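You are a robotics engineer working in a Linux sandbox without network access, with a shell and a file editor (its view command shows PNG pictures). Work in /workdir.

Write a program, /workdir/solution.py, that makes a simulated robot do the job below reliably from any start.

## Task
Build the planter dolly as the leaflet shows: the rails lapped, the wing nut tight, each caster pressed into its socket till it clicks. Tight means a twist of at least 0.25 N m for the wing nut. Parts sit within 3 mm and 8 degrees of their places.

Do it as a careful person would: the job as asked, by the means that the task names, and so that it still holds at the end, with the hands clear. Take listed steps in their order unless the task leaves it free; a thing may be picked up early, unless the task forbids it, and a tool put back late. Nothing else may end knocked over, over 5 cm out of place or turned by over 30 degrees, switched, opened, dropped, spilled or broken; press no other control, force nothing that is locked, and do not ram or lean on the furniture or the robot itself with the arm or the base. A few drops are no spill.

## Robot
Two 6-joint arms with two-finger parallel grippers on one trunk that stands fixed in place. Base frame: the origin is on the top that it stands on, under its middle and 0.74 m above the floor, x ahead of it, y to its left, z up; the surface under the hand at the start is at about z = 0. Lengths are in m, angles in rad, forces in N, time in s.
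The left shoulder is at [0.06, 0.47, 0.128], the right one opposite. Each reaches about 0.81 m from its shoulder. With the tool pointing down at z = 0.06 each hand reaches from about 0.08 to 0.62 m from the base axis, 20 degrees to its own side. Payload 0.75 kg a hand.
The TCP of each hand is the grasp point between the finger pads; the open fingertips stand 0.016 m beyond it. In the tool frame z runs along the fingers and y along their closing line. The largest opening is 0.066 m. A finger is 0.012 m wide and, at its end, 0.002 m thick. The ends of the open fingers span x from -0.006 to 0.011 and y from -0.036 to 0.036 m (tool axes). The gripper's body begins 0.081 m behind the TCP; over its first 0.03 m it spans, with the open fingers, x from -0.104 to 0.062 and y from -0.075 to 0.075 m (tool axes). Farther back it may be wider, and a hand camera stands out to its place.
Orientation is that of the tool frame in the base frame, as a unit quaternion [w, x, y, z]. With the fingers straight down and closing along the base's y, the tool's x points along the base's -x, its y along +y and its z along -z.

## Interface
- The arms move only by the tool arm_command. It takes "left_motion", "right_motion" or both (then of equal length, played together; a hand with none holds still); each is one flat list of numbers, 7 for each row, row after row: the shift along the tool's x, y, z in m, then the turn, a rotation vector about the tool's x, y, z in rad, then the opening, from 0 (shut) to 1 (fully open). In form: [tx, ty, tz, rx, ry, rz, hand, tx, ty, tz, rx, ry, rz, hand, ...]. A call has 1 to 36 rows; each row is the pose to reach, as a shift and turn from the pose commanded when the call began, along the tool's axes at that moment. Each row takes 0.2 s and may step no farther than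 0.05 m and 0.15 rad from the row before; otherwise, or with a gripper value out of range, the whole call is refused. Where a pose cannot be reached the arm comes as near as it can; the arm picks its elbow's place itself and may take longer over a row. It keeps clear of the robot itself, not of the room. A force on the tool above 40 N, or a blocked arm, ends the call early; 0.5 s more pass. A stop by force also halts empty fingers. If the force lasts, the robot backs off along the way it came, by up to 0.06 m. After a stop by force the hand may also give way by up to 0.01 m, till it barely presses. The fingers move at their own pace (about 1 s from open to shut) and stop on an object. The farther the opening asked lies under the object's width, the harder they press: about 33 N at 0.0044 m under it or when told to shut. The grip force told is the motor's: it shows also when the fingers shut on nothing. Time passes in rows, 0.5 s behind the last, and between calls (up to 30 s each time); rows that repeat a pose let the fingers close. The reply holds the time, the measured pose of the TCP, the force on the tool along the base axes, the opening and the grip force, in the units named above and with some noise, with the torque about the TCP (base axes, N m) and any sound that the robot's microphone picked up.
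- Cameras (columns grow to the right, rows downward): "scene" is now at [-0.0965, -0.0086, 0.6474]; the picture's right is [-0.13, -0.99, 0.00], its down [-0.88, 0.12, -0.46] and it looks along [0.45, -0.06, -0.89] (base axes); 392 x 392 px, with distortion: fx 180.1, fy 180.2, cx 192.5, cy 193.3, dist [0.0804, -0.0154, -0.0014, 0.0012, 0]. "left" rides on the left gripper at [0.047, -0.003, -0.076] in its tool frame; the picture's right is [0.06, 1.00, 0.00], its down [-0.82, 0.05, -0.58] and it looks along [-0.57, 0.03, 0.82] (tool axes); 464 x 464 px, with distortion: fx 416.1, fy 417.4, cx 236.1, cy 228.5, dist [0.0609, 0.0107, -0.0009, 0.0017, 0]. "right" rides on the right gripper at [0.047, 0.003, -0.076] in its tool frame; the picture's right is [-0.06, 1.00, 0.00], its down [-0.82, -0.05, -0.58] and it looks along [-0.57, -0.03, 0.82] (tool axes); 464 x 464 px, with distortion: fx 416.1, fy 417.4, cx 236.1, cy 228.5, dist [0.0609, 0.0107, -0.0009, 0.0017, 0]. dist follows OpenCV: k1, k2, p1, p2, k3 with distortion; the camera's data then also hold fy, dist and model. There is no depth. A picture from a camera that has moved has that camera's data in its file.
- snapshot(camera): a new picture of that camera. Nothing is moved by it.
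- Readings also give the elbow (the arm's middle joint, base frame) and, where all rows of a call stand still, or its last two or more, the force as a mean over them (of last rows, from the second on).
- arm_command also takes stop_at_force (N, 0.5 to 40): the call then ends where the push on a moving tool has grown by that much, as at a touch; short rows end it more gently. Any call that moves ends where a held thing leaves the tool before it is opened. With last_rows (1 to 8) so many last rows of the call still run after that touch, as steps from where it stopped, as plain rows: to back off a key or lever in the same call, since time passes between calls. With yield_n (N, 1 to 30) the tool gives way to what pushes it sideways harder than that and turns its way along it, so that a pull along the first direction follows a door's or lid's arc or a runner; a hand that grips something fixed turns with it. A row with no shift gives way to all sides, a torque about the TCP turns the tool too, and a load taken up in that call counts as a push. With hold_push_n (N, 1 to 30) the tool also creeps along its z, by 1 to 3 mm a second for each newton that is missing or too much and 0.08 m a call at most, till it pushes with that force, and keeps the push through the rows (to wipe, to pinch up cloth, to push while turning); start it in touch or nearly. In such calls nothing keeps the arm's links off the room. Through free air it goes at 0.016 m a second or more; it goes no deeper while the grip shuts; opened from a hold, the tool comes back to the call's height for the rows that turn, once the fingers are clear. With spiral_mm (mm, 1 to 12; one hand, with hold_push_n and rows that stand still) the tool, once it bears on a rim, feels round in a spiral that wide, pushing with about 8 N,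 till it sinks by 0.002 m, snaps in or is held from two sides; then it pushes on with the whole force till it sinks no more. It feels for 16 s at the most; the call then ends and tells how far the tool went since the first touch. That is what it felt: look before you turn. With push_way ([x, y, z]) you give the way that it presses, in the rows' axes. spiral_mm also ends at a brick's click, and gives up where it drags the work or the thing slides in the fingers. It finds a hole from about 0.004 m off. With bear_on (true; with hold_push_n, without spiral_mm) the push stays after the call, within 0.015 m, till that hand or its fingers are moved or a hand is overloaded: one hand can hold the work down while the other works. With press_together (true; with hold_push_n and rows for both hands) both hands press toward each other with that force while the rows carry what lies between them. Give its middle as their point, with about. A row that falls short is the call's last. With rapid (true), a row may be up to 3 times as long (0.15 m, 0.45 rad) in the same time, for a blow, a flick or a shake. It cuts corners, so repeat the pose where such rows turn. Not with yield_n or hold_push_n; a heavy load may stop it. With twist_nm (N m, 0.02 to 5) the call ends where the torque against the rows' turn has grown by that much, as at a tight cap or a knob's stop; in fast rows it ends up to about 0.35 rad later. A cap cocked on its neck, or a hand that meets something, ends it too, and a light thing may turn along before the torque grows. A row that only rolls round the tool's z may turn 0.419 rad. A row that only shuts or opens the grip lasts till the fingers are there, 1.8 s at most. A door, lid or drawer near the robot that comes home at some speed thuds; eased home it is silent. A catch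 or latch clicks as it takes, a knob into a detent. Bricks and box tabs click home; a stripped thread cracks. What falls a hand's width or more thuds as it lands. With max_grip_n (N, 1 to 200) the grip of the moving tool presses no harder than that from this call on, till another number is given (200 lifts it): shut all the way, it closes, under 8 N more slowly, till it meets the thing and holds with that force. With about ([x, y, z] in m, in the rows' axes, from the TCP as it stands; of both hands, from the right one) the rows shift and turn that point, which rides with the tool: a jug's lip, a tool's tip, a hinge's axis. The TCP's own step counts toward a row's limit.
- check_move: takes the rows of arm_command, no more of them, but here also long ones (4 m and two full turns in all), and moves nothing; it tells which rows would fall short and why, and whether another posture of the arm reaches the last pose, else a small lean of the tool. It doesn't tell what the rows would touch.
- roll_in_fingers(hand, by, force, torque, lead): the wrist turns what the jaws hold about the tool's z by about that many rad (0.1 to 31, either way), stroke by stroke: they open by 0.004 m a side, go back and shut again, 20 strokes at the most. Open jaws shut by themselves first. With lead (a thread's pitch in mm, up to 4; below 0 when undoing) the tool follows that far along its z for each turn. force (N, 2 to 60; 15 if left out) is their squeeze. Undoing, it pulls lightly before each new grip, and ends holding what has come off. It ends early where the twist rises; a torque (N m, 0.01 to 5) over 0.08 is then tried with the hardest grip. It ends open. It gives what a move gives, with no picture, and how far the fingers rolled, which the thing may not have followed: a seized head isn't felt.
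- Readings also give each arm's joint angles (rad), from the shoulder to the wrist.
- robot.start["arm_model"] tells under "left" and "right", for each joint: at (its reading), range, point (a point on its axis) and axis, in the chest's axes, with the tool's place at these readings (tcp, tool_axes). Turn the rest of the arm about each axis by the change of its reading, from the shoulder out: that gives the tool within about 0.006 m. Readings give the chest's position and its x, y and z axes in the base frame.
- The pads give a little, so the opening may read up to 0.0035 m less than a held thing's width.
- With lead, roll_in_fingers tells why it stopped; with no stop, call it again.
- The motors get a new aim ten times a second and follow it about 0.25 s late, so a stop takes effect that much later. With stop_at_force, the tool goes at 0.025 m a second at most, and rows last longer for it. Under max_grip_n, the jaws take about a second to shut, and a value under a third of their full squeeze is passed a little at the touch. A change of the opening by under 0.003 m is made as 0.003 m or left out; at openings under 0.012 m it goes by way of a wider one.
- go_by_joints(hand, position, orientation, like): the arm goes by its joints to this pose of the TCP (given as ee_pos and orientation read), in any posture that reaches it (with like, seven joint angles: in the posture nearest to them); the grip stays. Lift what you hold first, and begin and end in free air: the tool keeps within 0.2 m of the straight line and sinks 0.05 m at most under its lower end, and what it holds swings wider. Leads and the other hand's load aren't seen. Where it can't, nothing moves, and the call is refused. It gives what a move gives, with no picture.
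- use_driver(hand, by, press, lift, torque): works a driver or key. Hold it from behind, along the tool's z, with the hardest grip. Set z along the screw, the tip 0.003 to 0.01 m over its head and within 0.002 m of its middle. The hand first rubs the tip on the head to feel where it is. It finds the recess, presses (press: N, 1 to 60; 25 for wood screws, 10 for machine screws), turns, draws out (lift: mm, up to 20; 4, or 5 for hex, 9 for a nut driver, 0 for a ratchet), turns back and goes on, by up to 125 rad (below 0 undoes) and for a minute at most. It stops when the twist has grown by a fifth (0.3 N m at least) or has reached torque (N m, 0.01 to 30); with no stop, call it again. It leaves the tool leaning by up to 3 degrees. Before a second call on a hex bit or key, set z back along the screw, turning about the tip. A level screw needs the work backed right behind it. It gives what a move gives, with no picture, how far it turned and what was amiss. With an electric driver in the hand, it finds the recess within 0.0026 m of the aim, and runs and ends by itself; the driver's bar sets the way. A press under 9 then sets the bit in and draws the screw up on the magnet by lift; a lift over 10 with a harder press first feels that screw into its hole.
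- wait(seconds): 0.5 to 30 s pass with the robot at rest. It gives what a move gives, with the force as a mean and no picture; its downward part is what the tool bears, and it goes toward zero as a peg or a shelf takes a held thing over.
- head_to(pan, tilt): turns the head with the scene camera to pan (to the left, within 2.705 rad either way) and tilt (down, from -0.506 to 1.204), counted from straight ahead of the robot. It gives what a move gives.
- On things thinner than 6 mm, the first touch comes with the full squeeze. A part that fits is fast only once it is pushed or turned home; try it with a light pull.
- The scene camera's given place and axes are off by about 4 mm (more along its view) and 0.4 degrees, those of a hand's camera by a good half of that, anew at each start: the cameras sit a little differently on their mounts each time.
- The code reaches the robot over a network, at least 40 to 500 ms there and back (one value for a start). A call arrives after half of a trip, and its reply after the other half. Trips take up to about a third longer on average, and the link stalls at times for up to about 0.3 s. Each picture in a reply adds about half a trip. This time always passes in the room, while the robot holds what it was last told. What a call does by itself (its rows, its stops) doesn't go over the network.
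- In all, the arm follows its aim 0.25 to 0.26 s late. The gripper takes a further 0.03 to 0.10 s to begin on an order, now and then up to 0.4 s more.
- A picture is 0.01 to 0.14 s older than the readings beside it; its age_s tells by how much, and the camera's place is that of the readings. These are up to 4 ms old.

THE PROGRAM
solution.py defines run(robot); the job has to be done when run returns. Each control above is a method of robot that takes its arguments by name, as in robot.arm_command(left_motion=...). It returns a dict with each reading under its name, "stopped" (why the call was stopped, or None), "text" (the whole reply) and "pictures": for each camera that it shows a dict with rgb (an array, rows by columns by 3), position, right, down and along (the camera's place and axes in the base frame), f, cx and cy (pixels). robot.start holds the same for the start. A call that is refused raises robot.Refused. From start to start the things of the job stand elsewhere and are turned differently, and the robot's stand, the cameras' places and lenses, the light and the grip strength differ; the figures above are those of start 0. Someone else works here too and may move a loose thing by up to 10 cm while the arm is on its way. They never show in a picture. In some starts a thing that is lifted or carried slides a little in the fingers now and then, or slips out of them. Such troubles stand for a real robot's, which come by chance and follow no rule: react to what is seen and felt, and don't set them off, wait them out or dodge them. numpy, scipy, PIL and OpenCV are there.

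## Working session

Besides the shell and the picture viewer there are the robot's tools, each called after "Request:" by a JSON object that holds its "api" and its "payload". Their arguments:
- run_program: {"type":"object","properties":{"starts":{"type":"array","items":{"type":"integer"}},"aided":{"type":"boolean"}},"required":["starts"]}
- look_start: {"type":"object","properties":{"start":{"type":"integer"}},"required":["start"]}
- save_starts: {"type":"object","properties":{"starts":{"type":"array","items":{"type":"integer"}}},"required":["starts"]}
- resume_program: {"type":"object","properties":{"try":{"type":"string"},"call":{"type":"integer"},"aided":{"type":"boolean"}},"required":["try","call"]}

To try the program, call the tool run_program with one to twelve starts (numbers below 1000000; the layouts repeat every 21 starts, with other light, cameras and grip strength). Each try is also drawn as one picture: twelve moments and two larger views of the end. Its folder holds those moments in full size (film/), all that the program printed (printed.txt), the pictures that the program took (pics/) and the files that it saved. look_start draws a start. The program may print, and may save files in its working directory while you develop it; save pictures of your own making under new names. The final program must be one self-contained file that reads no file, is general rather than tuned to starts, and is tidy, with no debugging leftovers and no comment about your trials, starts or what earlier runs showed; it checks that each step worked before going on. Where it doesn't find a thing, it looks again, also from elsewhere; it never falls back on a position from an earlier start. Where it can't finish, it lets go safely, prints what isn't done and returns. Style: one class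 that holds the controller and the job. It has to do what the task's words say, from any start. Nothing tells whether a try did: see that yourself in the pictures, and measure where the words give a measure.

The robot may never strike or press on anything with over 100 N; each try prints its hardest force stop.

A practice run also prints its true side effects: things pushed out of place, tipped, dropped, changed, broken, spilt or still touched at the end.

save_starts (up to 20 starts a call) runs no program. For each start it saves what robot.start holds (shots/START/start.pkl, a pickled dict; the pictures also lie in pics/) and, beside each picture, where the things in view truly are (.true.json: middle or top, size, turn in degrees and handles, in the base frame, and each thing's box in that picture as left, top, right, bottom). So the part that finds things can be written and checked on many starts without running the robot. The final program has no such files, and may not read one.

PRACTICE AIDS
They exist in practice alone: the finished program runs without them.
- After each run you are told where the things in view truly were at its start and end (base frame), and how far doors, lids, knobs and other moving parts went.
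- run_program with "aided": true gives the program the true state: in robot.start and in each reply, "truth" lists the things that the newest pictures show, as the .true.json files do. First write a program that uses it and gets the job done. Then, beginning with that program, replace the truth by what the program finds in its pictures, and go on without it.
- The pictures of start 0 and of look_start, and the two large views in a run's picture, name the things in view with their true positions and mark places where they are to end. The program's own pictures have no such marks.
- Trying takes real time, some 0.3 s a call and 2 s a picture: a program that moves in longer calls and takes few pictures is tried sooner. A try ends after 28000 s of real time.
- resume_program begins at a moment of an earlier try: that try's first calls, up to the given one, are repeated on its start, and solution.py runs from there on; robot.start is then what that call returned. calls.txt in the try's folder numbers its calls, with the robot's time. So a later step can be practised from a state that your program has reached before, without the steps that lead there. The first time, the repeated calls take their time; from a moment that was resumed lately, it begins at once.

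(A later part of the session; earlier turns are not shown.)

```bash
cd /workdir; ls; wc -l src/*.py; cat dev/ed.py; cat src/00*.py src/10*.py src/20*.py
```

```text
dev
mont.py
pics
runs
shots
solution.py
src
start0
tmp
  157 src/10_geometry.py
  151 src/20_shapes.py
   78 src/22_kinds.py
  154 src/30_vision.py
   87 src/32_specks.py
  166 src/34_search.py
   20 src/40_helpers.py
  103 src/42_grasps.py
  200 src/50_motion.py
  211 src/60_look.py
  135 src/70_plan.py
  181 src/80_hands.py
   69 src/85_nut.py
  153 src/90_job.py
 1865 total
def sub(p,*pairs):
    p='/workdir/src/'+p;s=open(p).read()
    for a,b in pairs:
        assert a in s,(p,a)
        s=s.replace(a,b)
    open(p,'w').write(s)
"""Builds the planter dolly: laps the rails, tightens the wing nut, sets the sockets, presses in the casters.

The hand cameras survey the table. Specks of the table top that show in several pictures calibrate both
arms, and shape models fitted to the pictures' edges give the parts' poses. Every grasp is planned against
a height map of what was seen, and every step is checked by sight and feel before the next one begins.
"""
import itertools
import math
from collections import Counter
from contextlib import suppress
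from types import SimpleNamespace as Record

import cv2
import numpy as np
from scipy.spatial import ConvexHull
from scipy.spatial.transform import Rotation

MM = 0.001
DEG = math.pi / 180
UP = np.array([0.0, 0.0, 1.0])


# ---------------------------------------------------------------- rigid motions

def rx(angle):
    c, s = math.cos(angle), math.sin(angle)
    return np.array([[1, 0, 0], [0, c, -s], [0, s, c]])


def ry(angle):
    c, s = math.cos(angle), math.sin(angle)
    return np.array([[c, 0, s], [0, 1, 0], [-s, 0, c]])


def rz(angle):
    c, s = math.cos(angle), math.sin(angle)
    return np.array([[c, -s, 0], [s, c, 0], [0, 0, 1]])


def frame(turn=np.eye(3), place=(0, 0, 0)):
    pose = np.eye(4)
    pose[:3, :3], pose[:3, 3] = turn, place
    return pose


def inverse(pose):
    return frame(pose[:3, :3].T, -pose[:3, :3].T @ pose[:3, 3])


def shifted(pose, by):
    return frame(pose[:3, :3], pose[:3, 3] + by)


def apply(pose, points):
    return np.asarray(points) @ pose[:3, :3].T + pose[:3, 3]


def from_twist(twist):
    return frame(cv2.Rodrigues(np.array(twist[3:], float))[0], twist[:3])


def to_twist(pose):
    return np.r_[pose[:3, 3], Rotation.from_matrix(pose[:3, :3]).as_rotvec()]


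def unit(vectors):
    return vectors / np.maximum(np.linalg.norm(vectors, axis=-1, keepdims=True), 1e-12)


def wrap(angle, period=2 * math.pi):
    return (angle + period / 2) % period - period / 2


def heading(pose):
    return math.atan2(pose[1, 0], pose[0, 0])


def apart(a, b):
    """Distance and angle between two poses."""
    cosine = (np.trace(a[:3, :3].T @ b[:3, :3]) - 1) / 2
    return np.linalg.norm(a[:3, 3] - b[:3, 3]), math.acos(np.clip(cosine, -1, 1))


# ---------------------------------------------------------------- the arms

HANDS = ('left', 'right')
SIDE = {'left': 1, 'right': -1}
SHOULDER = {hand: np.array([0.06, 0.47 * SIDE[hand], 0.128]) for hand in HANDS}
READING_SIGN = {'left': np.array([-1, 1, 1, -1, 1, -1]), 'right': np.ones(6)}
UPPER_ARM, FOREARM, WRIST_TO_TCP = np.array([0.05955, 0, 0.3]), 0.3, 0.1997
JOINT_LOW = np.array([-2.6, -1.6, 0.5, -2.0, 0.3, -2.95])
JOINT_HIGH = np.array([2.6, 1.17, 2.85, 2.0, 2.12, 2.95])
JOINT_PLAY = np.array([2.8, 17, 4.2, 2.2, 2.4, 2.2]) / 1000
JOINT_STIFFNESS = np.array([200, 200, 200, 60, 60, 60])
TOOL_DOWN = np.diag([-1.0, 1.0, -1.0])


def arm_chain(hand, q):
    """The tool's pose, and a point on and the direction of each joint's axis."""
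    base = rz(q[0])
    upper = base @ ry(q[1])
    fore = upper @ ry(q[2])
    rolled = fore @ rz(q[3])
    tool = rolled @ ry(q[4]) @ rz(q[5])
    elbow = SHOULDER[hand] + upper @ UPPER_ARM
    wrist = elbow + fore[:, 2] * FOREARM
    points = np.array([SHOULDER[hand], SHOULDER[hand], elbow, wrist, wrist, wrist])
    axes = np.array([UP, base[:, 1], base[:, 1], fore[:, 2], rolled[:, 1], tool[:, 2]])
    return frame(tool, wrist + tool[:, 2] * WRIST_TO_TCP), points, axes


def forward(hand, q):
    return arm_chain(hand, q)[0]


def backward(hand, pose):
    """The elbow-up joint angles that give this tool pose; None if it is out of reach."""
    x, y, z = pose[:3, 3] - pose[:3, 2] * WRIST_TO_TCP - SHOULDER[hand]
    out, upper, kink = math.hypot(x, y), math.hypot(*UPPER_ARM), math.atan2(UPPER_ARM[0], UPPER_ARM[2])
    cosine = (out * out + z * z - upper * upper - FOREARM ** 2) / (2 * upper * FOREARM)
    if abs(cosine) >= 1:
        return None
    bend = math.acos(cosine)
    pan = math.atan2(y, x)
    lift = math.atan2(out, z) - math.atan2(FOREARM * math.sin(bend), upper + FOREARM * cosine) - kink
    wrist = (rz(pan) @ ry(lift + bend + kink)).T @ pose[:3, :3]
    return np.array([pan, lift, bend + kink, math.atan2(wrist[1, 2], wrist[0, 2]),
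                     math.acos(np.clip(wrist[2, 2], -1, 1)), math.atan2(wrist[2, 1], -wrist[2, 0])])


def nearby_joints(hand, q, pose):
    """The joint angles that give a pose very near to that of q."""
    tool, points, axes = arm_chain(hand, q)
    slope = np.c_[np.cross(axes, tool[:3, 3] - points), axes].T
    miss = np.r_[pose[:3, 3] - tool[:3, 3], to_twist(pose @ inverse(tool))[3:]]
    return q + np.linalg.lstsq(slope, miss, rcond=1e-3)[0]


def sag(hand, q):
    """How far each soft joint's command has to lie beyond its angle to carry the arm's weight."""
    tool, points, axes = arm_chain(hand, q)
    tool_lever = np.cross(axes, tool[:3, 3] - points)[:, 2]
    wrist_lever = np.cross(axes, points[4] - points)[:, 2]
    return tool_lever * [0, 0.02, 0.012, 0.037, 0.015, 0] + wrist_lever * [0, 0.018, 0.008, 0, 0, 0]


def bearing(hand, q, force):
    """How far the joints' commands have to lead for a blocked tool to press straight down with this force."""
    tool, points, axes = arm_chain(hand, q)
    lever = np.cross(axes, tool[:3, 3] - points)[:, 2]
    return -force * lever / JOINT_STIFFNESS - JOINT_PLAY * np.tanh(lever / 0.05)


def opening_for(width):
    return float(np.interp(width / MM, [0, 10, 20, 32.8, 50, 66], [0, 0.15, 0.3, 0.5, 0.75, 1]))


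# ---------------------------------------------------------------- shapes (drawn in mm, kept in m)

AXLE = 12, 0, 35


def solid(corners):
    corners = np.asarray(corners, float) * MM
    middle = (corners.max(0) + corners.min(0)) / 2
    hull = ConvexHull(corners)
    return Record(corners=corners[hull.vertices], faces=corners[hull.simplices], middle=middle,
                  planes=np.unique(np.round(hull.equations, 6), axis=0),
                  radius=np.linalg.norm(corners - middle, axis=1).max())


def skin(solids, spacing):
    """Points spread over the faces of convex solids."""
    points = []
    for face in np.concatenate([s.faces for s in solids]):
        n = math.ceil(np.linalg.norm(face - np.roll(face, 1, 0), axis=1).max() / spacing)
        shares = [(i, j, n - i - j) for i in range(n + 1) for j in range(n + 1 - i)]
        points.append(np.array(shares) @ face / n)
    points = np.concatenate([s.corners for s in solids] + points)
    return points[np.unique(np.round(points / spacing * 1.5), axis=0, return_index=True)[1]]


def lathe(profile, at=(0, 0, 0), axes=(0, 1, 2), sides=32, creases=True, cuts=()):
    """A turned piece. profile: (radius, height) up its outside; cuts: where a new convex part begins."""
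    def point(radius, height, angle):
        return np.array([radius * math.cos(angle), radius * math.sin(angle), height])[list(axes)]

    step = 2 * math.pi / sides
    slopes = np.diff(np.array(profile, float), axis=0)
    normals = unit(np.c_[slopes[:, 1], -slopes[:, 0]])
    edges = []
    for angle, (k, corner) in itertools.product(np.arange(sides) * step, enumerate(profile[:-1])):
        start = point(*corner, angle) + at
        if k > 0 and corner[0] > 0:
            edges.append((start, point(*corner, angle + step) + at, point(*normals[k - 1], angle + step / 2),
                          point(*normals[k], angle + step / 2), creases and normals[k - 1] @ normals[k] < 0.9))
        if normals[k][0] > 0.1:
            edges.append((start, point(*profile[k + 1], angle) + at, point(*normals[k], angle - step / 2),
                          point(*normals[k], angle + step / 2), False))
    return edges, [[point(*corner, n * step) + at for corner in profile[i:j] for n in range(sides)]
                   for i, j in itertools.pairwise([0, *cuts, len(profile)])]


def prism(outline, y0, y1, convex_parts=None):
    """An outline of (x, z) corners, anticlockwise, pulled from y0 to y1."""
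    sides = np.roll(outline, -1, 0) - np.array(outline, float)
    normals = unit(np.c_[sides[:, 1], np.zeros(len(sides)), -sides[:, 0]])
    edges = []
    for k, ((x, z), (dx, dz)) in enumerate(zip(outline, sides)):
        edges += [((x, y0, z), (x + dx, y0, z + dz), normals[k], (0, -1, 0), True),
                  ((x, y1, z), (x + dx, y1, z + dz), normals[k], (0, 1, 0), True),
                  ((x, y0, z), (x, y1, z), normals[k - 1], normals[k], normals[k - 1] @ normals[k] < 0.5)]
    return edges, [[(x, y, z) for x, z in part for y in (y0, y1)] for part in convex_parts or [outline]]


def rim(centre, radius, normal=(0, 0, 1)):
    """A circle drawn on a face: the mouth of a hole or the edge of a hub."""
    across = np.array([1.0, 0, 0]), np.cross(normal, [1.0, 0, 0])
    points = [centre + radius * (math.cos(a) * across[0] + math.sin(a) * across[1])
              for a in np.linspace(0, 2 * math.pi, 25)]
    return [(a, b, normal, normal, True) for a, b in itertools.pairwise(points)], []


def box(x0, x1, z0, z1):
    return [(x0, z0), (x1, z0), (x1, z1), (x0, z1)]


def shape(*pieces, relief=0):
    """relief: how deep inside the convex solids an edge may lie and still be seen."""
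    edges = [edge for piece in pieces for edge in piece[0]]
    start, end, left, right, crease = (np.array(column, float) for column in zip(*edges))
    solids = [solid(corners) for piece in pieces for corners in piece[1]]
    corners = np.concatenate([s.corners for s in solids])
    middle = (corners.max(0) + corners.min(0)) / 2
    return Record(start=start * MM, end=end * MM, left=left, right=right, crease=crease, solids=solids,
                  corners=corners, middle=middle, radius=np.linalg.norm(corners - middle, axis=1).max(),
                  skin=skin(solids, 7 * MM), relief=relief * MM)


def rail(with_bolt):
    notch = [(-150, 0), (150, 0), (150, 26), (23.1, 26), (23.1, 13), (-23.1, 13), (-23.1, 26), (-150, 26)]
    ends = [box(-150, -23.1, 0, 26), box(23.1, 150, 0, 26)]
    holes = [rim((x, 0, 26), 7.9) for x in (-125, 125)]
    if with_bolt:
        bolt = lathe([(4, 13), (4, 38.5), (3.1, 40.2), (0, 40.2)], sides=20, creases=False)
        return prism(notch, -22.5, 22.5, ends + [box(-150, 150, 0, 13)]), bolt, *holes
    flipped = [(x, 26 - z) for x, z in notch[::-1]]
    return prism(flipped, -22.5, 22.5, ends + [box(-150, 150, 13, 26)]), rim((0, 0, 26), 4.65), *holes


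def crosswise(piece):
    edges, solids = piece
    turn = rz(90 * DEG).T
    return [(*(np.array(edge[:4]) @ turn), edge[4]) for edge in edges], [np.array(corners) @ turn for corners in solids]


def socket_shape():
    return shape(lathe([(0, 0), (6.5, 0), (7.5, 0.9), (7.5, 18.8), (12, 18.8), (12, 29.6), (11.1, 31), (5.95, 31),
                        (4.35, 29.2), (4.35, 28)], cuts=(4,)), relief=2.6)


def nut_shape():
    wing = [(7, 3), (13.8, 5.75), (19.7, 14.45), (20.4, 17), (18.15, 21.1), (16.3, 22.6), (11.1, 21.4), (6.8, 13.55)]
    return shape(lathe([(0, 0), (8.8, 0), (8.8, 11.95), (8.3, 12.45), (0, 12.45)]), prism(wing, -1.85, 1.85),
                 prism([(-x, z) for x, z in wing[::-1]], -1.85, 1.85),
                 rim((0, 0, 12.45), 4.25), rim((0, 0, 0), 4.8, (0, 0, -1)))


def caster_shape():
    """The origin is under the collar, the stem points down, and the wheel's axle runs along y."""
    stem = [(0, -25.2), (3.9, -25.2), (3.9, 0), (9, 0), (9, 4), (13.6, 4), (13.6, 9), (0, 9)]
    fork = [(-11.8, 9.2), (13, 9.2), (19.2, 34), (18.3, 37.3), (16.2, 39.2), (13.6, 41), (11, 40.9), (6.7, 38.3)]
    tyre = [(0, -9.5), (19, -9.5), (23, -6), (23, 6), (19, 9.5), (0, 9.5)]
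    axle = [(0, -14.6), (3.45, -14.6), (3.45, 14.6), (0, 14.6)]
    return shape(lathe(stem, sides=24, cuts=(3, 5)), prism(fork, 11.15, 12.9), prism(fork, -12.9, -11.15),
                 lathe(tyre, AXLE, (1, 2, 0)), lathe(axle, AXLE, (1, 2, 0), sides=16),
                 *[rim(np.add(AXLE, (0, 10.1 * side, 0)), 15.1, (0, side, 0)) for side in (-1, 1)])


def block_shape(length, width, height, holes, radius):
    return shape(prism(box(-length / 2, length / 2, 0, height), -width / 2, width / 2),
                 *[rim((x, 0, height), radius) for x in holes])


def finger_solid(side, width):
    """One finger in the tool frame, with the jaws this far apart."""
    sections = [(16, -0.5, 10, 0, 2), (-36, -24, 27, 4, 25), (-48, -25, 26, 5, 28), (-70, -19, 21, 6, 28)]
    return solid([(x, side * (y + width / MM / 2), z) for z, x0, x1, y0, y1 in sections
                  for x in (x0, x1) for y in (y0, y1)])


def fingertip_outline():
    """The edges of the fully open fingertips that the hand's camera sees against the table."""
    lines = [((7, 32.9, 16.4), (0.2, 32.9, 16.4)), ((-2.4, 33.2, 13.3), (-7.6, 34.7, -0.9)),
             ((9, 36.3, 13.9), (11.3, 41.2, 2.5))]
    start, end = np.concatenate([np.array(lines) * [1, side, 1] * MM for side in (-1, 1)]).transpose(1, 0, 2)
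    facing_camera = np.tile(-UP, (len(start), 1))
    return Record(start=start, end=end, left=facing_camera, right=facing_camera, crease=1, solids=[], relief=0)


def gripper_body():
    """Slide, camera, motor, bracket and wrist in the tool frame, each with some room to spare."""
    bracket = [(-108, -86), (-127, -119), (-78, -146), (-50, -110)]
    parts = [(box(-26, 26, -103, -66), 82), (box(36, 70, -98, -66), 16), (box(-48, 18, -141, -91), 36),
             (bracket, 32), (box(-46, 46, -240, -129), 46)]
    return [solid([(x, y, z) for x, z in outline for y in (-half, half)]) for outline, half in parts]

cat: 'src/00*.py': No such file or directory
```

```bash
cd /workdir; cat src/22*.py src/30*.py src/32*.py
```

```text
# ---------------------------------------------------------------- the things on the table

def kind(name, model, colour=None, count=0, rests=((0, 0, 180),), hue=0):
    """rests: its ways to lie on a level top, in degrees: tipped about x, then about y, and the turn after which
    it looks the same again."""
    poses = [frame(ry(pitch * DEG) @ rx(roll * DEG)) for roll, pitch, _ in rests]
    rests = [Record(pose=shifted(pose, -UP * apply(pose, model.corners)[:, 2].min()), period=period * DEG)
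             for pose, (*_, period) in zip(poses, rests)]
    return Record(name=name, shape=model, colour=colour, count=count, rests=rests, hue=hue)


TABLE, GREY, WOOD, ORANGE = range(4)
RAIL_TOP, HOLE_SPAN, BOLT_TOP = 26 * MM, 125 * MM, 40 * MM
SOCKET_NECK, SOCKET_HEIGHT = 19 * MM, 31 * MM

BOLT_RAIL = kind('bolt rail', shape(*rail(with_bolt=True)), WOOD, 1, hue=1)
CROSS_RAIL = kind('cross rail', shape(*rail(with_bolt=False)), WOOD, 1, hue=-1)
FRAME = kind('lapped rails', shape(*rail(with_bolt=True), *map(crosswise, rail(with_bolt=False))), WOOD, 1)
SOCKET_BLOCK = kind('socket block', block_shape(199, 44, 26, (-75, -25, 25, 75), 7.75), WOOD, 1)
CASTER_BLOCK = kind('caster block', block_shape(141, 70, 36, (-49, 49), 4.3), WOOD, 2)
SOCKET = kind('socket', socket_shape(), ORANGE, 4, ((0, 0, 0), (90, 0, 360), (180, 0, 0), (76, 0, 360)))
NUT = kind('wing nut', nut_shape(), GREY, 1, ((90, 0, 360), (0, 0, 180), (124, 0, 360)))
CASTER = kind('caster', caster_shape(), GREY, 4, ((90, 0, 360), (-90, 0, 360), (0, -95, 360), (0, 60, 360)))
LEAFLET = kind('leaflet', shape(prism([(0, 0), (193, 0), (165, 265), (150, 265)], -210, 210)), GREY, 1,
               ((0, 0, 180), (180, 180, 180)))
SEARCHES = (LEAFLET,), (BOLT_RAIL, CROSS_RAIL, CASTER_BLOCK, SOCKET_BLOCK), (SOCKET,), (CASTER,), (NUT,)
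MAST = kind('camera mast', shape(lathe([(0, 0), (65, 0), (65, 30), (40, 30), (40, 700), (0, 700)], sides=12, cuts=(3,))))
ARM_BASE = kind('arm base', shape(lathe([(0, 0), (114, 0), (114, 25), (75, 25), (75, 170), (0, 170)], sides=12, cuts=(3,))))
UNSEEN = kind('unseen things', shape(prism([(-200, 0), (850, 0), (850, 350), (620, 350), (500, 100), (-200, 100)], -900, 900,
                                           [box(-200, 850, 0, 100), [(500, 100), (850, 100), (850, 350), (620, 350)]])))


def thing(of_kind, pose):
    """built: it is on the dolly and moves with it; done: it is home and fast."""
    return Record(kind=of_kind, pose=pose, built=False, done=False)


def middle_of(item):
    return apply(item.pose, item.kind.shape.middle)


# ---------------------------------------------------------------- height maps

MAP_ORIGIN, MAP_CELL, MAP_SIZE = np.array([-0.2, -0.9]), 2 * MM, (525, 900)


def cell_of(points):
    cells = np.rint((points[..., :2] - MAP_ORIGIN) / MAP_CELL).astype(int)
    return cells[..., 0].clip(0, MAP_SIZE[0] - 1), cells[..., 1].clip(0, MAP_SIZE[1] - 1)


def height_map(things):
    """The height of the highest thing over each cell of the table."""
    heights = np.zeros(MAP_SIZE, np.float32)
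    for item in things:
        for part in item.kind.shape.solids:
            corners = apply(item.pose, part.corners)
            (x0, x1), (y0, y1) = cell_of(np.array([corners.min(0), corners.max(0)]))
            places = np.dstack(np.mgrid[x0:x1 + 1, y0:y1 + 1]) * MAP_CELL + MAP_ORIGIN
            normals = part.planes[:, :3] @ item.pose[:3, :3].T
            room = normals @ item.pose[:3, 3] - part.planes[:, 3] + 0.7 * MM * np.hypot(*normals[:, :2].T)
            level = (room - places @ normals[:, :2].T) / np.where(np.abs(normals[:, 2]) < 1e-6, 1e-6, normals[:, 2])
            roofs = normals[:, 2] > -1e-6
            top, bottom = level[..., roofs].min(2), level[..., ~roofs].max(2)
            patch = heights[x0:x1 + 1, y0:y1 + 1]
            np.maximum(patch, np.where(top > bottom, top, 0), out=patch)
    return heights


def widened(heights, margin):
    return cv2.dilate(heights, disc(round(margin / MAP_CELL)))


def headroom(heights, points):
    """How far the lowest of these points stays over what is under it."""
    return (points[..., 2] - heights[cell_of(points)]).min(-1)


# ---------------------------------------------------------------- pictures

def undistorted(picture):
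    """A picture as a pinhole camera would see it, with its colour gradients."""
    height, width = picture['rgb'].shape[:2]
    f, cx, cy = picture['f'], picture['cx'], picture['cy']
    lens = np.array([[f, 0, cx], [0, picture.get('fy', f), cy], [0, 0, 1]])
    pinhole = np.array([[f, 0, cx], [0, f, cy], [0, 0, 1]])
    xs, ys = cv2.initUndistortRectifyMap(lens, np.array(picture.get('dist', [0] * 5), float), None, pinhole,
                                         (width, height), cv2.CV_32FC1)
    rgb = cv2.remap(picture['rgb'], xs, ys, cv2.INTER_CUBIC, borderMode=cv2.BORDER_REPLICATE)
    red, green, blue = cv2.split(cv2.GaussianBlur(np.sqrt(rgb.astype(np.float32) + 8) * 16, (0, 0), 0.7))
    colour = np.dstack([(red + green + blue) * 0.233, (red - blue) * 1.3, (green - (red + blue) / 2) * 1.3])
    left, _, right = np.linalg.svd(np.array([picture['right'], picture['down'], picture['along']]).T)
    return Record(rgb=rgb, f=f, centre=np.array([cx, cy]), pinhole=pinhole,
                  pose=frame(left @ right, picture['position']),
                  free=(xs > 1) & (ys > 1) & (xs < width - 2) & (ys < height - 2),
                  gx=cv2.Sobel(colour, cv2.CV_32F, 1, 0, scale=1 / 8),
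                  gy=cv2.Sobel(colour, cv2.CV_32F, 0, 1, scale=1 / 8))


def project(view, points):
    """Pixels of points given in the camera's frame."""
    return points[..., :2] / np.maximum(points[..., 2:], 0.01) * view.f + view.centre


def rays(view, pixels):
    return np.c_[(pixels - view.centre) / view.f, np.ones(len(pixels))]


def onto_table(camera, directions, height=0.0):
    directions = directions @ camera[:3, :3].T
    return camera[:3, 3] + directions * (height - camera[2, 3]) / np.minimum(directions[:, 2:], -1e-3)


def in_picture(view, points):
    """Which of these points, given in the camera's frame, fall on the picture's free part."""
    columns, rows = np.rint(project(view, points)).astype(int).T
    height, width = view.free.shape
    inside = (points[:, 2] > 0.02) & (columns >= 0) & (rows >= 0) & (columns < width) & (rows < height)
    inside[inside] = view.free[rows[inside], columns[inside]]
    return inside


def silhouette(view, solids, pose):
    """The pixels that these solids cover; pose is in the camera's frame."""
    mask = np.zeros(view.free.shape, np.uint8)
    for part in solids:
        corners = apply(pose, part.corners)
        if corners[:, 2].max() > 0.01:
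            outline = cv2.convexHull(project(view, corners).clip(-2e4, 2e4).astype(np.float32))
            cv2.fillConvexPoly(mask, np.rint(outline).astype(np.int32), 1)
    return mask


def disc(radius):
    return cv2.getStructuringElement(cv2.MORPH_ELLIPSE, (2 * radius + 1, 2 * radius + 1))


# ---------------------------------------------------------------- fitting shapes to edges

def hidden(solids, eye, points):
    """Which points the solids hide from the eye."""
    covered = np.zeros(len(points), bool)
    sight = points - eye
    length = np.einsum('ij,ij->i', sight, sight)
    for part in solids:
        nearest = eye + sight * np.clip(sight @ (part.middle - eye) / length, 0, 1)[:, None]
        close = np.flatnonzero(~covered & (np.linalg.norm(nearest - part.middle, axis=1) < part.radius))
        if len(close):
            room = -0.12 * MM - (part.planes[:, :3] @ eye + part.planes[:, 3])
            rate = sight[close] @ part.planes[:, :3].T
            rate[np.abs(rate) < 1e-12] = 1e-12
            crossing = room / rate
            enters, leaves = np.where(rate < 0, crossing, 0).max(1), np.where(rate > 0, crossing, 1).min(1)
            covered[close] = enters.clip(0) < leaves.clip(None, 1)
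    return covered


def edge_samples(model, pose, view, others=(), spacing=5.0):
    """Points along the edges that this view shows of a shape: place, pixel, normal in the picture, weight."""
    seen = inverse(view.pose) @ pose
    eye = inverse(seen)[:3, 3]
    left, right = (np.einsum('ij,ij->i', n, eye - model.start) > 0 for n in (model.left, model.right))
    weight = np.where(left != right, 1.0, left * model.crease)
    start, end, weight = model.start[weight > 0], model.end[weight > 0], weight[weight > 0]
    steps = np.linalg.norm(project(view, apply(seen, start)) - project(view, apply(seen, end)), axis=1) / spacing
    count = np.ceil(steps).clip(1, 150).astype(int)
    edge = np.repeat(np.arange(len(count)), count)
    share = (np.arange(len(edge)) - (np.cumsum(count) - count)[edge] + 0.5) / count[edge]
    points = start[edge] + (end - start)[edge] * share[:, None]
    keep = in_picture(view, apply(seen, points))
    keep[keep] = ~hidden(model.solids, eye, points[keep] + unit(eye - points[keep]) * model.relief)
    for other in others:
        into = inverse(other.pose) @ pose
        keep[keep] = ~hidden(other.kind.shape.solids, apply(into, eye), apply(into, points[keep]))
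    places = apply(seen, points[keep])
    along = (end - start)[edge[keep]] @ seen[:3, :3].T
    tangent = unit(along[:, :2] * places[:, 2:] - places[:, :2] * along[:, 2:])
    return Record(places=places, pixels=project(view, places), normals=np.c_[-tangent[:, 1], tangent[:, 0]],
                  weights=(weight * np.minimum(steps / count, 1))[edge[keep]])


def nearest_edges(view, samples, reach):
    """For each sample: how many pixels along its normal the likeliest edge lies, and how clear it is."""
    steps = np.arange(-reach - 1, reach + 2)
    grid = (samples.pixels[:, None] + samples.normals[:, None] * steps[:, None]).astype(np.float32)
    gx, gy = (cv2.remap(g, grid, None, cv2.INTER_LINEAR) for g in (view.gx, view.gy))
    across = ((gx * samples.normals[:, 0, None, None] + gy * samples.normals[:, 1, None, None]) ** 2).sum(2)
    strength = np.sqrt(across) * (across / ((gx * gx + gy * gy).sum(2) + 1e-3)) ** 2
    middle = strength[:, 1:-1]
    peaks = (middle >= strength[:, :-2]) & (middle > strength[:, 2:]) & (middle > 1.2)
    merit = peaks * middle / (middle + 5) * np.exp(-0.5 * (steps[1:-1] / (0.7 * reach)) ** 2)
    best, each = merit.argmax(1), np.arange(len(merit))
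    before, top, after = (strength[each, best + k] for k in range(3))
    between = np.clip(0.5 * (before - after) / np.minimum(before - 2 * top + after, -1e-6), -0.5, 0.5)
    return steps[best + 1] + between, np.where(merit[each, best] > 0, top / (top + 5), 0)


def fit(model, pose, views, axes, spread, others=(), farthest=10):
    """Moves a shape onto the edges in these views. spread: how far it may shift and turn about the given axes.

    The edges are sought up to farthest pixels off at first, then ever nearer.
    Returns its pose, the share of its outline that lies on edges (score), that share for the direction in
    the axes' x-y plane that is least well borne out (weakest), and the outline's length (seen).
    """
    local, prior, twist = inverse(axes) @ pose, np.diag(1 / np.square(spread)), np.zeros(6)
    for reach in [r for r in (30, 22, 15, 10, 7, 5, 4, 3, 2, 2) if r <= farthest]:
        rows = []
        for view in views:
            samples = edge_samples(model, pose, view, others)
            if len(samples.weights):
                into = inverse(axes) @ view.pose
                pull = np.c_[samples.normals * view.f, -(samples.normals * (samples.pixels - view.centre)).sum(1)]
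                pull = pull / samples.places[:, 2:] @ into[:3, :3].T
                lever = apply(into, samples.places) - twist[:3]
                rows.append(np.c_[pull, np.cross(lever, pull), samples.weights,
                                  np.transpose(nearest_edges(view, samples, reach))])
        if sum(map(len, rows)) < 8:
            return Record(pose=pose, score=0.0, weakest=0.0, seen=0.0)
        rows = np.concatenate(rows)
        slope, (weight, offset, clarity), step = rows[:, :6], rows[:, 6:].T, np.zeros(6)
        for _ in range(4):
            trust = weight * clarity / (1 + ((offset - slope @ step) / (0.25 * reach)) ** 2) ** 2 / (0.4 * reach) ** 2
            step = np.linalg.solve(slope.T @ (slope * trust[:, None]) + prior,
                                   slope.T @ (trust * offset) - prior @ twist)
        twist += step
        pose = axes @ from_twist(twist) @ local
    on_edge = weight * clarity * np.exp(-0.5 * (offset - slope @ step) ** 2)
    ways = np.square(unit(slope[:, :2]) @ np.array([rz(a * DEG)[0, :2] for a in range(0, 180, 5)]).T) ** 2
    return Record(pose=pose, score=on_edge.sum() / weight.sum(), seen=weight.sum(),
                  weakest=(on_edge @ ways / (weight @ ways + 1)).min())


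# ---------------------------------------------------------------- calibrating on the table's specks

# An arm's correction: its six joint offsets, the twist of its camera about the TCP, the twist of its base.
CORRECTION_SPREAD = np.array([15, 10, 10, 45, 30, 55, 0.2, 0.2, 0.3, 4, 4, 4, 5, 5, 2, 6, 6, 0.1]) / 1000


def true_mount(views):
    """Where the camera that took these views sits on its gripper, going by the open fingertips in them."""
    given = views[0].mount
    fingers = Record(f=views[0].f, centre=views[0].centre, pose=given, free=np.ones_like(views[0].free),
                     gx=np.median([view.gx for view in views], 0), gy=np.median([view.gy for view in views], 0))
    found = fit(fingertip_outline(), np.eye(4), [fingers], np.eye(4), (0.01,) * 3 + (1e-4,) * 3, (), 30)
    return inverse(found.pose) @ given if found.score > 0.3 else given


def table_to_picture(view, origin, cell, height=0.0):
    """The homography from a grid on a level plane (rows along x, columns along y) into the picture."""
    grid = np.array([[0, cell, origin[0]], [cell, 0, origin[1]], [0, 0, height], [0, 0, 1]])
    return view.pinhole @ inverse(view.pose)[:3] @ grid


def find_specks(view, size=520, half=18):
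    """The clearest light specks on the table: the ray to each, and the pattern round it seen from above."""
    bare = cv2.medianBlur(np.uint8(view.colours[TABLE]), 11) & view.free & (view.warmth < 0.5)
    origin = onto_table(view.pose, np.array([[0.0, 0.0, 1.0]]))[0, :2] - size * MM / 2
    homography = table_to_picture(view, origin, MM)
    flat, bare = (cv2.warpPerspective(np.float32(layer), homography, (size, size),
                                      flags=cv2.INTER_LINEAR | cv2.WARP_INVERSE_MAP)
                  for layer in (view.warmth, cv2.erode(bare.astype(np.uint8), disc(4))))
    fine, coarse = (cv2.GaussianBlur(flat * bare, (0, 0), s) / (cv2.GaussianBlur(bare, (0, 0), s) + 1e-3)
                    for s in (1.3, 7))
    pattern = (fine - coarse) * bare
    peaks = (pattern >= cv2.dilate(pattern, disc(4))) & (cv2.erode(bare, disc(4)) > 0.99)
    rows, columns = np.nonzero(peaks[half:-half, half:-half])
    best = np.argsort(-pattern[rows + half, columns + half])[:120]
    offsets = np.arange(-half, half + 1, 2)
    window = np.exp(-0.5 * (offsets[:, None] ** 2 + offsets ** 2) / (0.6 * half) ** 2)
    pattern = np.tanh(pattern / 0.04)
    patches = [(pattern[r:r + 2 * half + 1:2, c:c + 2 * half + 1:2] * window).ravel()
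               for r, c in zip(rows[best], columns[best])]
    pixels = np.c_[columns[best] + half, rows[best] + half, np.ones(len(best))] @ homography.T
    return Record(rays=rays(view, pixels[:, :2] / pixels[:, 2:]),
                  patterns=unit(np.reshape(patches, (len(best), window.size))))


def base_error(hand, correction):
    return frame(place=SHOULDER[hand]) @ from_twist(correction[12:]) @ frame(place=-SHOULDER[hand])


def camera_pose(view, correction):
    """Where a hand camera truly was."""
    tool = base_error(view.hand, correction) @ forward(view.hand, view.q + correction[:6])
    return tool @ from_twist(correction[6:12]) @ view.mount


def matching_specks(views, reach, likeness):
    """The specks that two views share: (first view, second view, rays in the first, rays in the second)."""
    places = [onto_table(view.pose, view.specks.rays)[:, :2] for view in views]
    matches = []
    for (i, first), (j, second) in itertools.combinations(enumerate(views), 2):
        near = np.linalg.norm(places[i][:, None] - places[j], axis=2) < reach
        alike = first.specks.patterns @ second.specks.patterns.T * near
        if alike.size:
            a, b = np.nonzero((alike > likeness) & (alike >= alike.max(0)) & (alike >= alike.max(1)[:, None]))
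            if len(a) >= 4:
                matches.append((i, j, first.specks.rays[a], second.specks.rays[b]))
    return matches


def adjusted(views, matches, corrections, scales):
    """The corrections of both arms that bring matching specks together, and what is left between them."""
    def misses(values):
        cameras = [camera_pose(view, values.reshape(2, -1)[HANDS.index(view.hand)]) for view in views]
        return np.concatenate([(onto_table(cameras[i], a) - onto_table(cameras[j], b))[:, :2]
                               / (cameras[i][2, 3] + cameras[j][2, 3]) * 0.7 for i, j, a, b in matches])

    values = np.concatenate([corrections[hand] for hand in HANDS])
    prior = np.diag(1 / np.tile(CORRECTION_SPREAD, 2) ** 2)
    for scale in scales:
        miss = misses(values)
        slope = np.array([(misses(values + step) - miss).ravel() for step in np.eye(len(values)) * 1e-5]).T / 1e-5
        trust = np.repeat(1 / (1 + (miss ** 2).sum(1) / scale ** 2) ** 2, 2) / scale ** 2
        values -= np.linalg.solve(slope.T @ (slope * trust[:, None]) + prior,
                                  slope.T @ (trust * miss.ravel()) + prior @ values)
    return dict(zip(HANDS, values.reshape(2, -1))), np.linalg.norm(misses(values), axis=1)
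```

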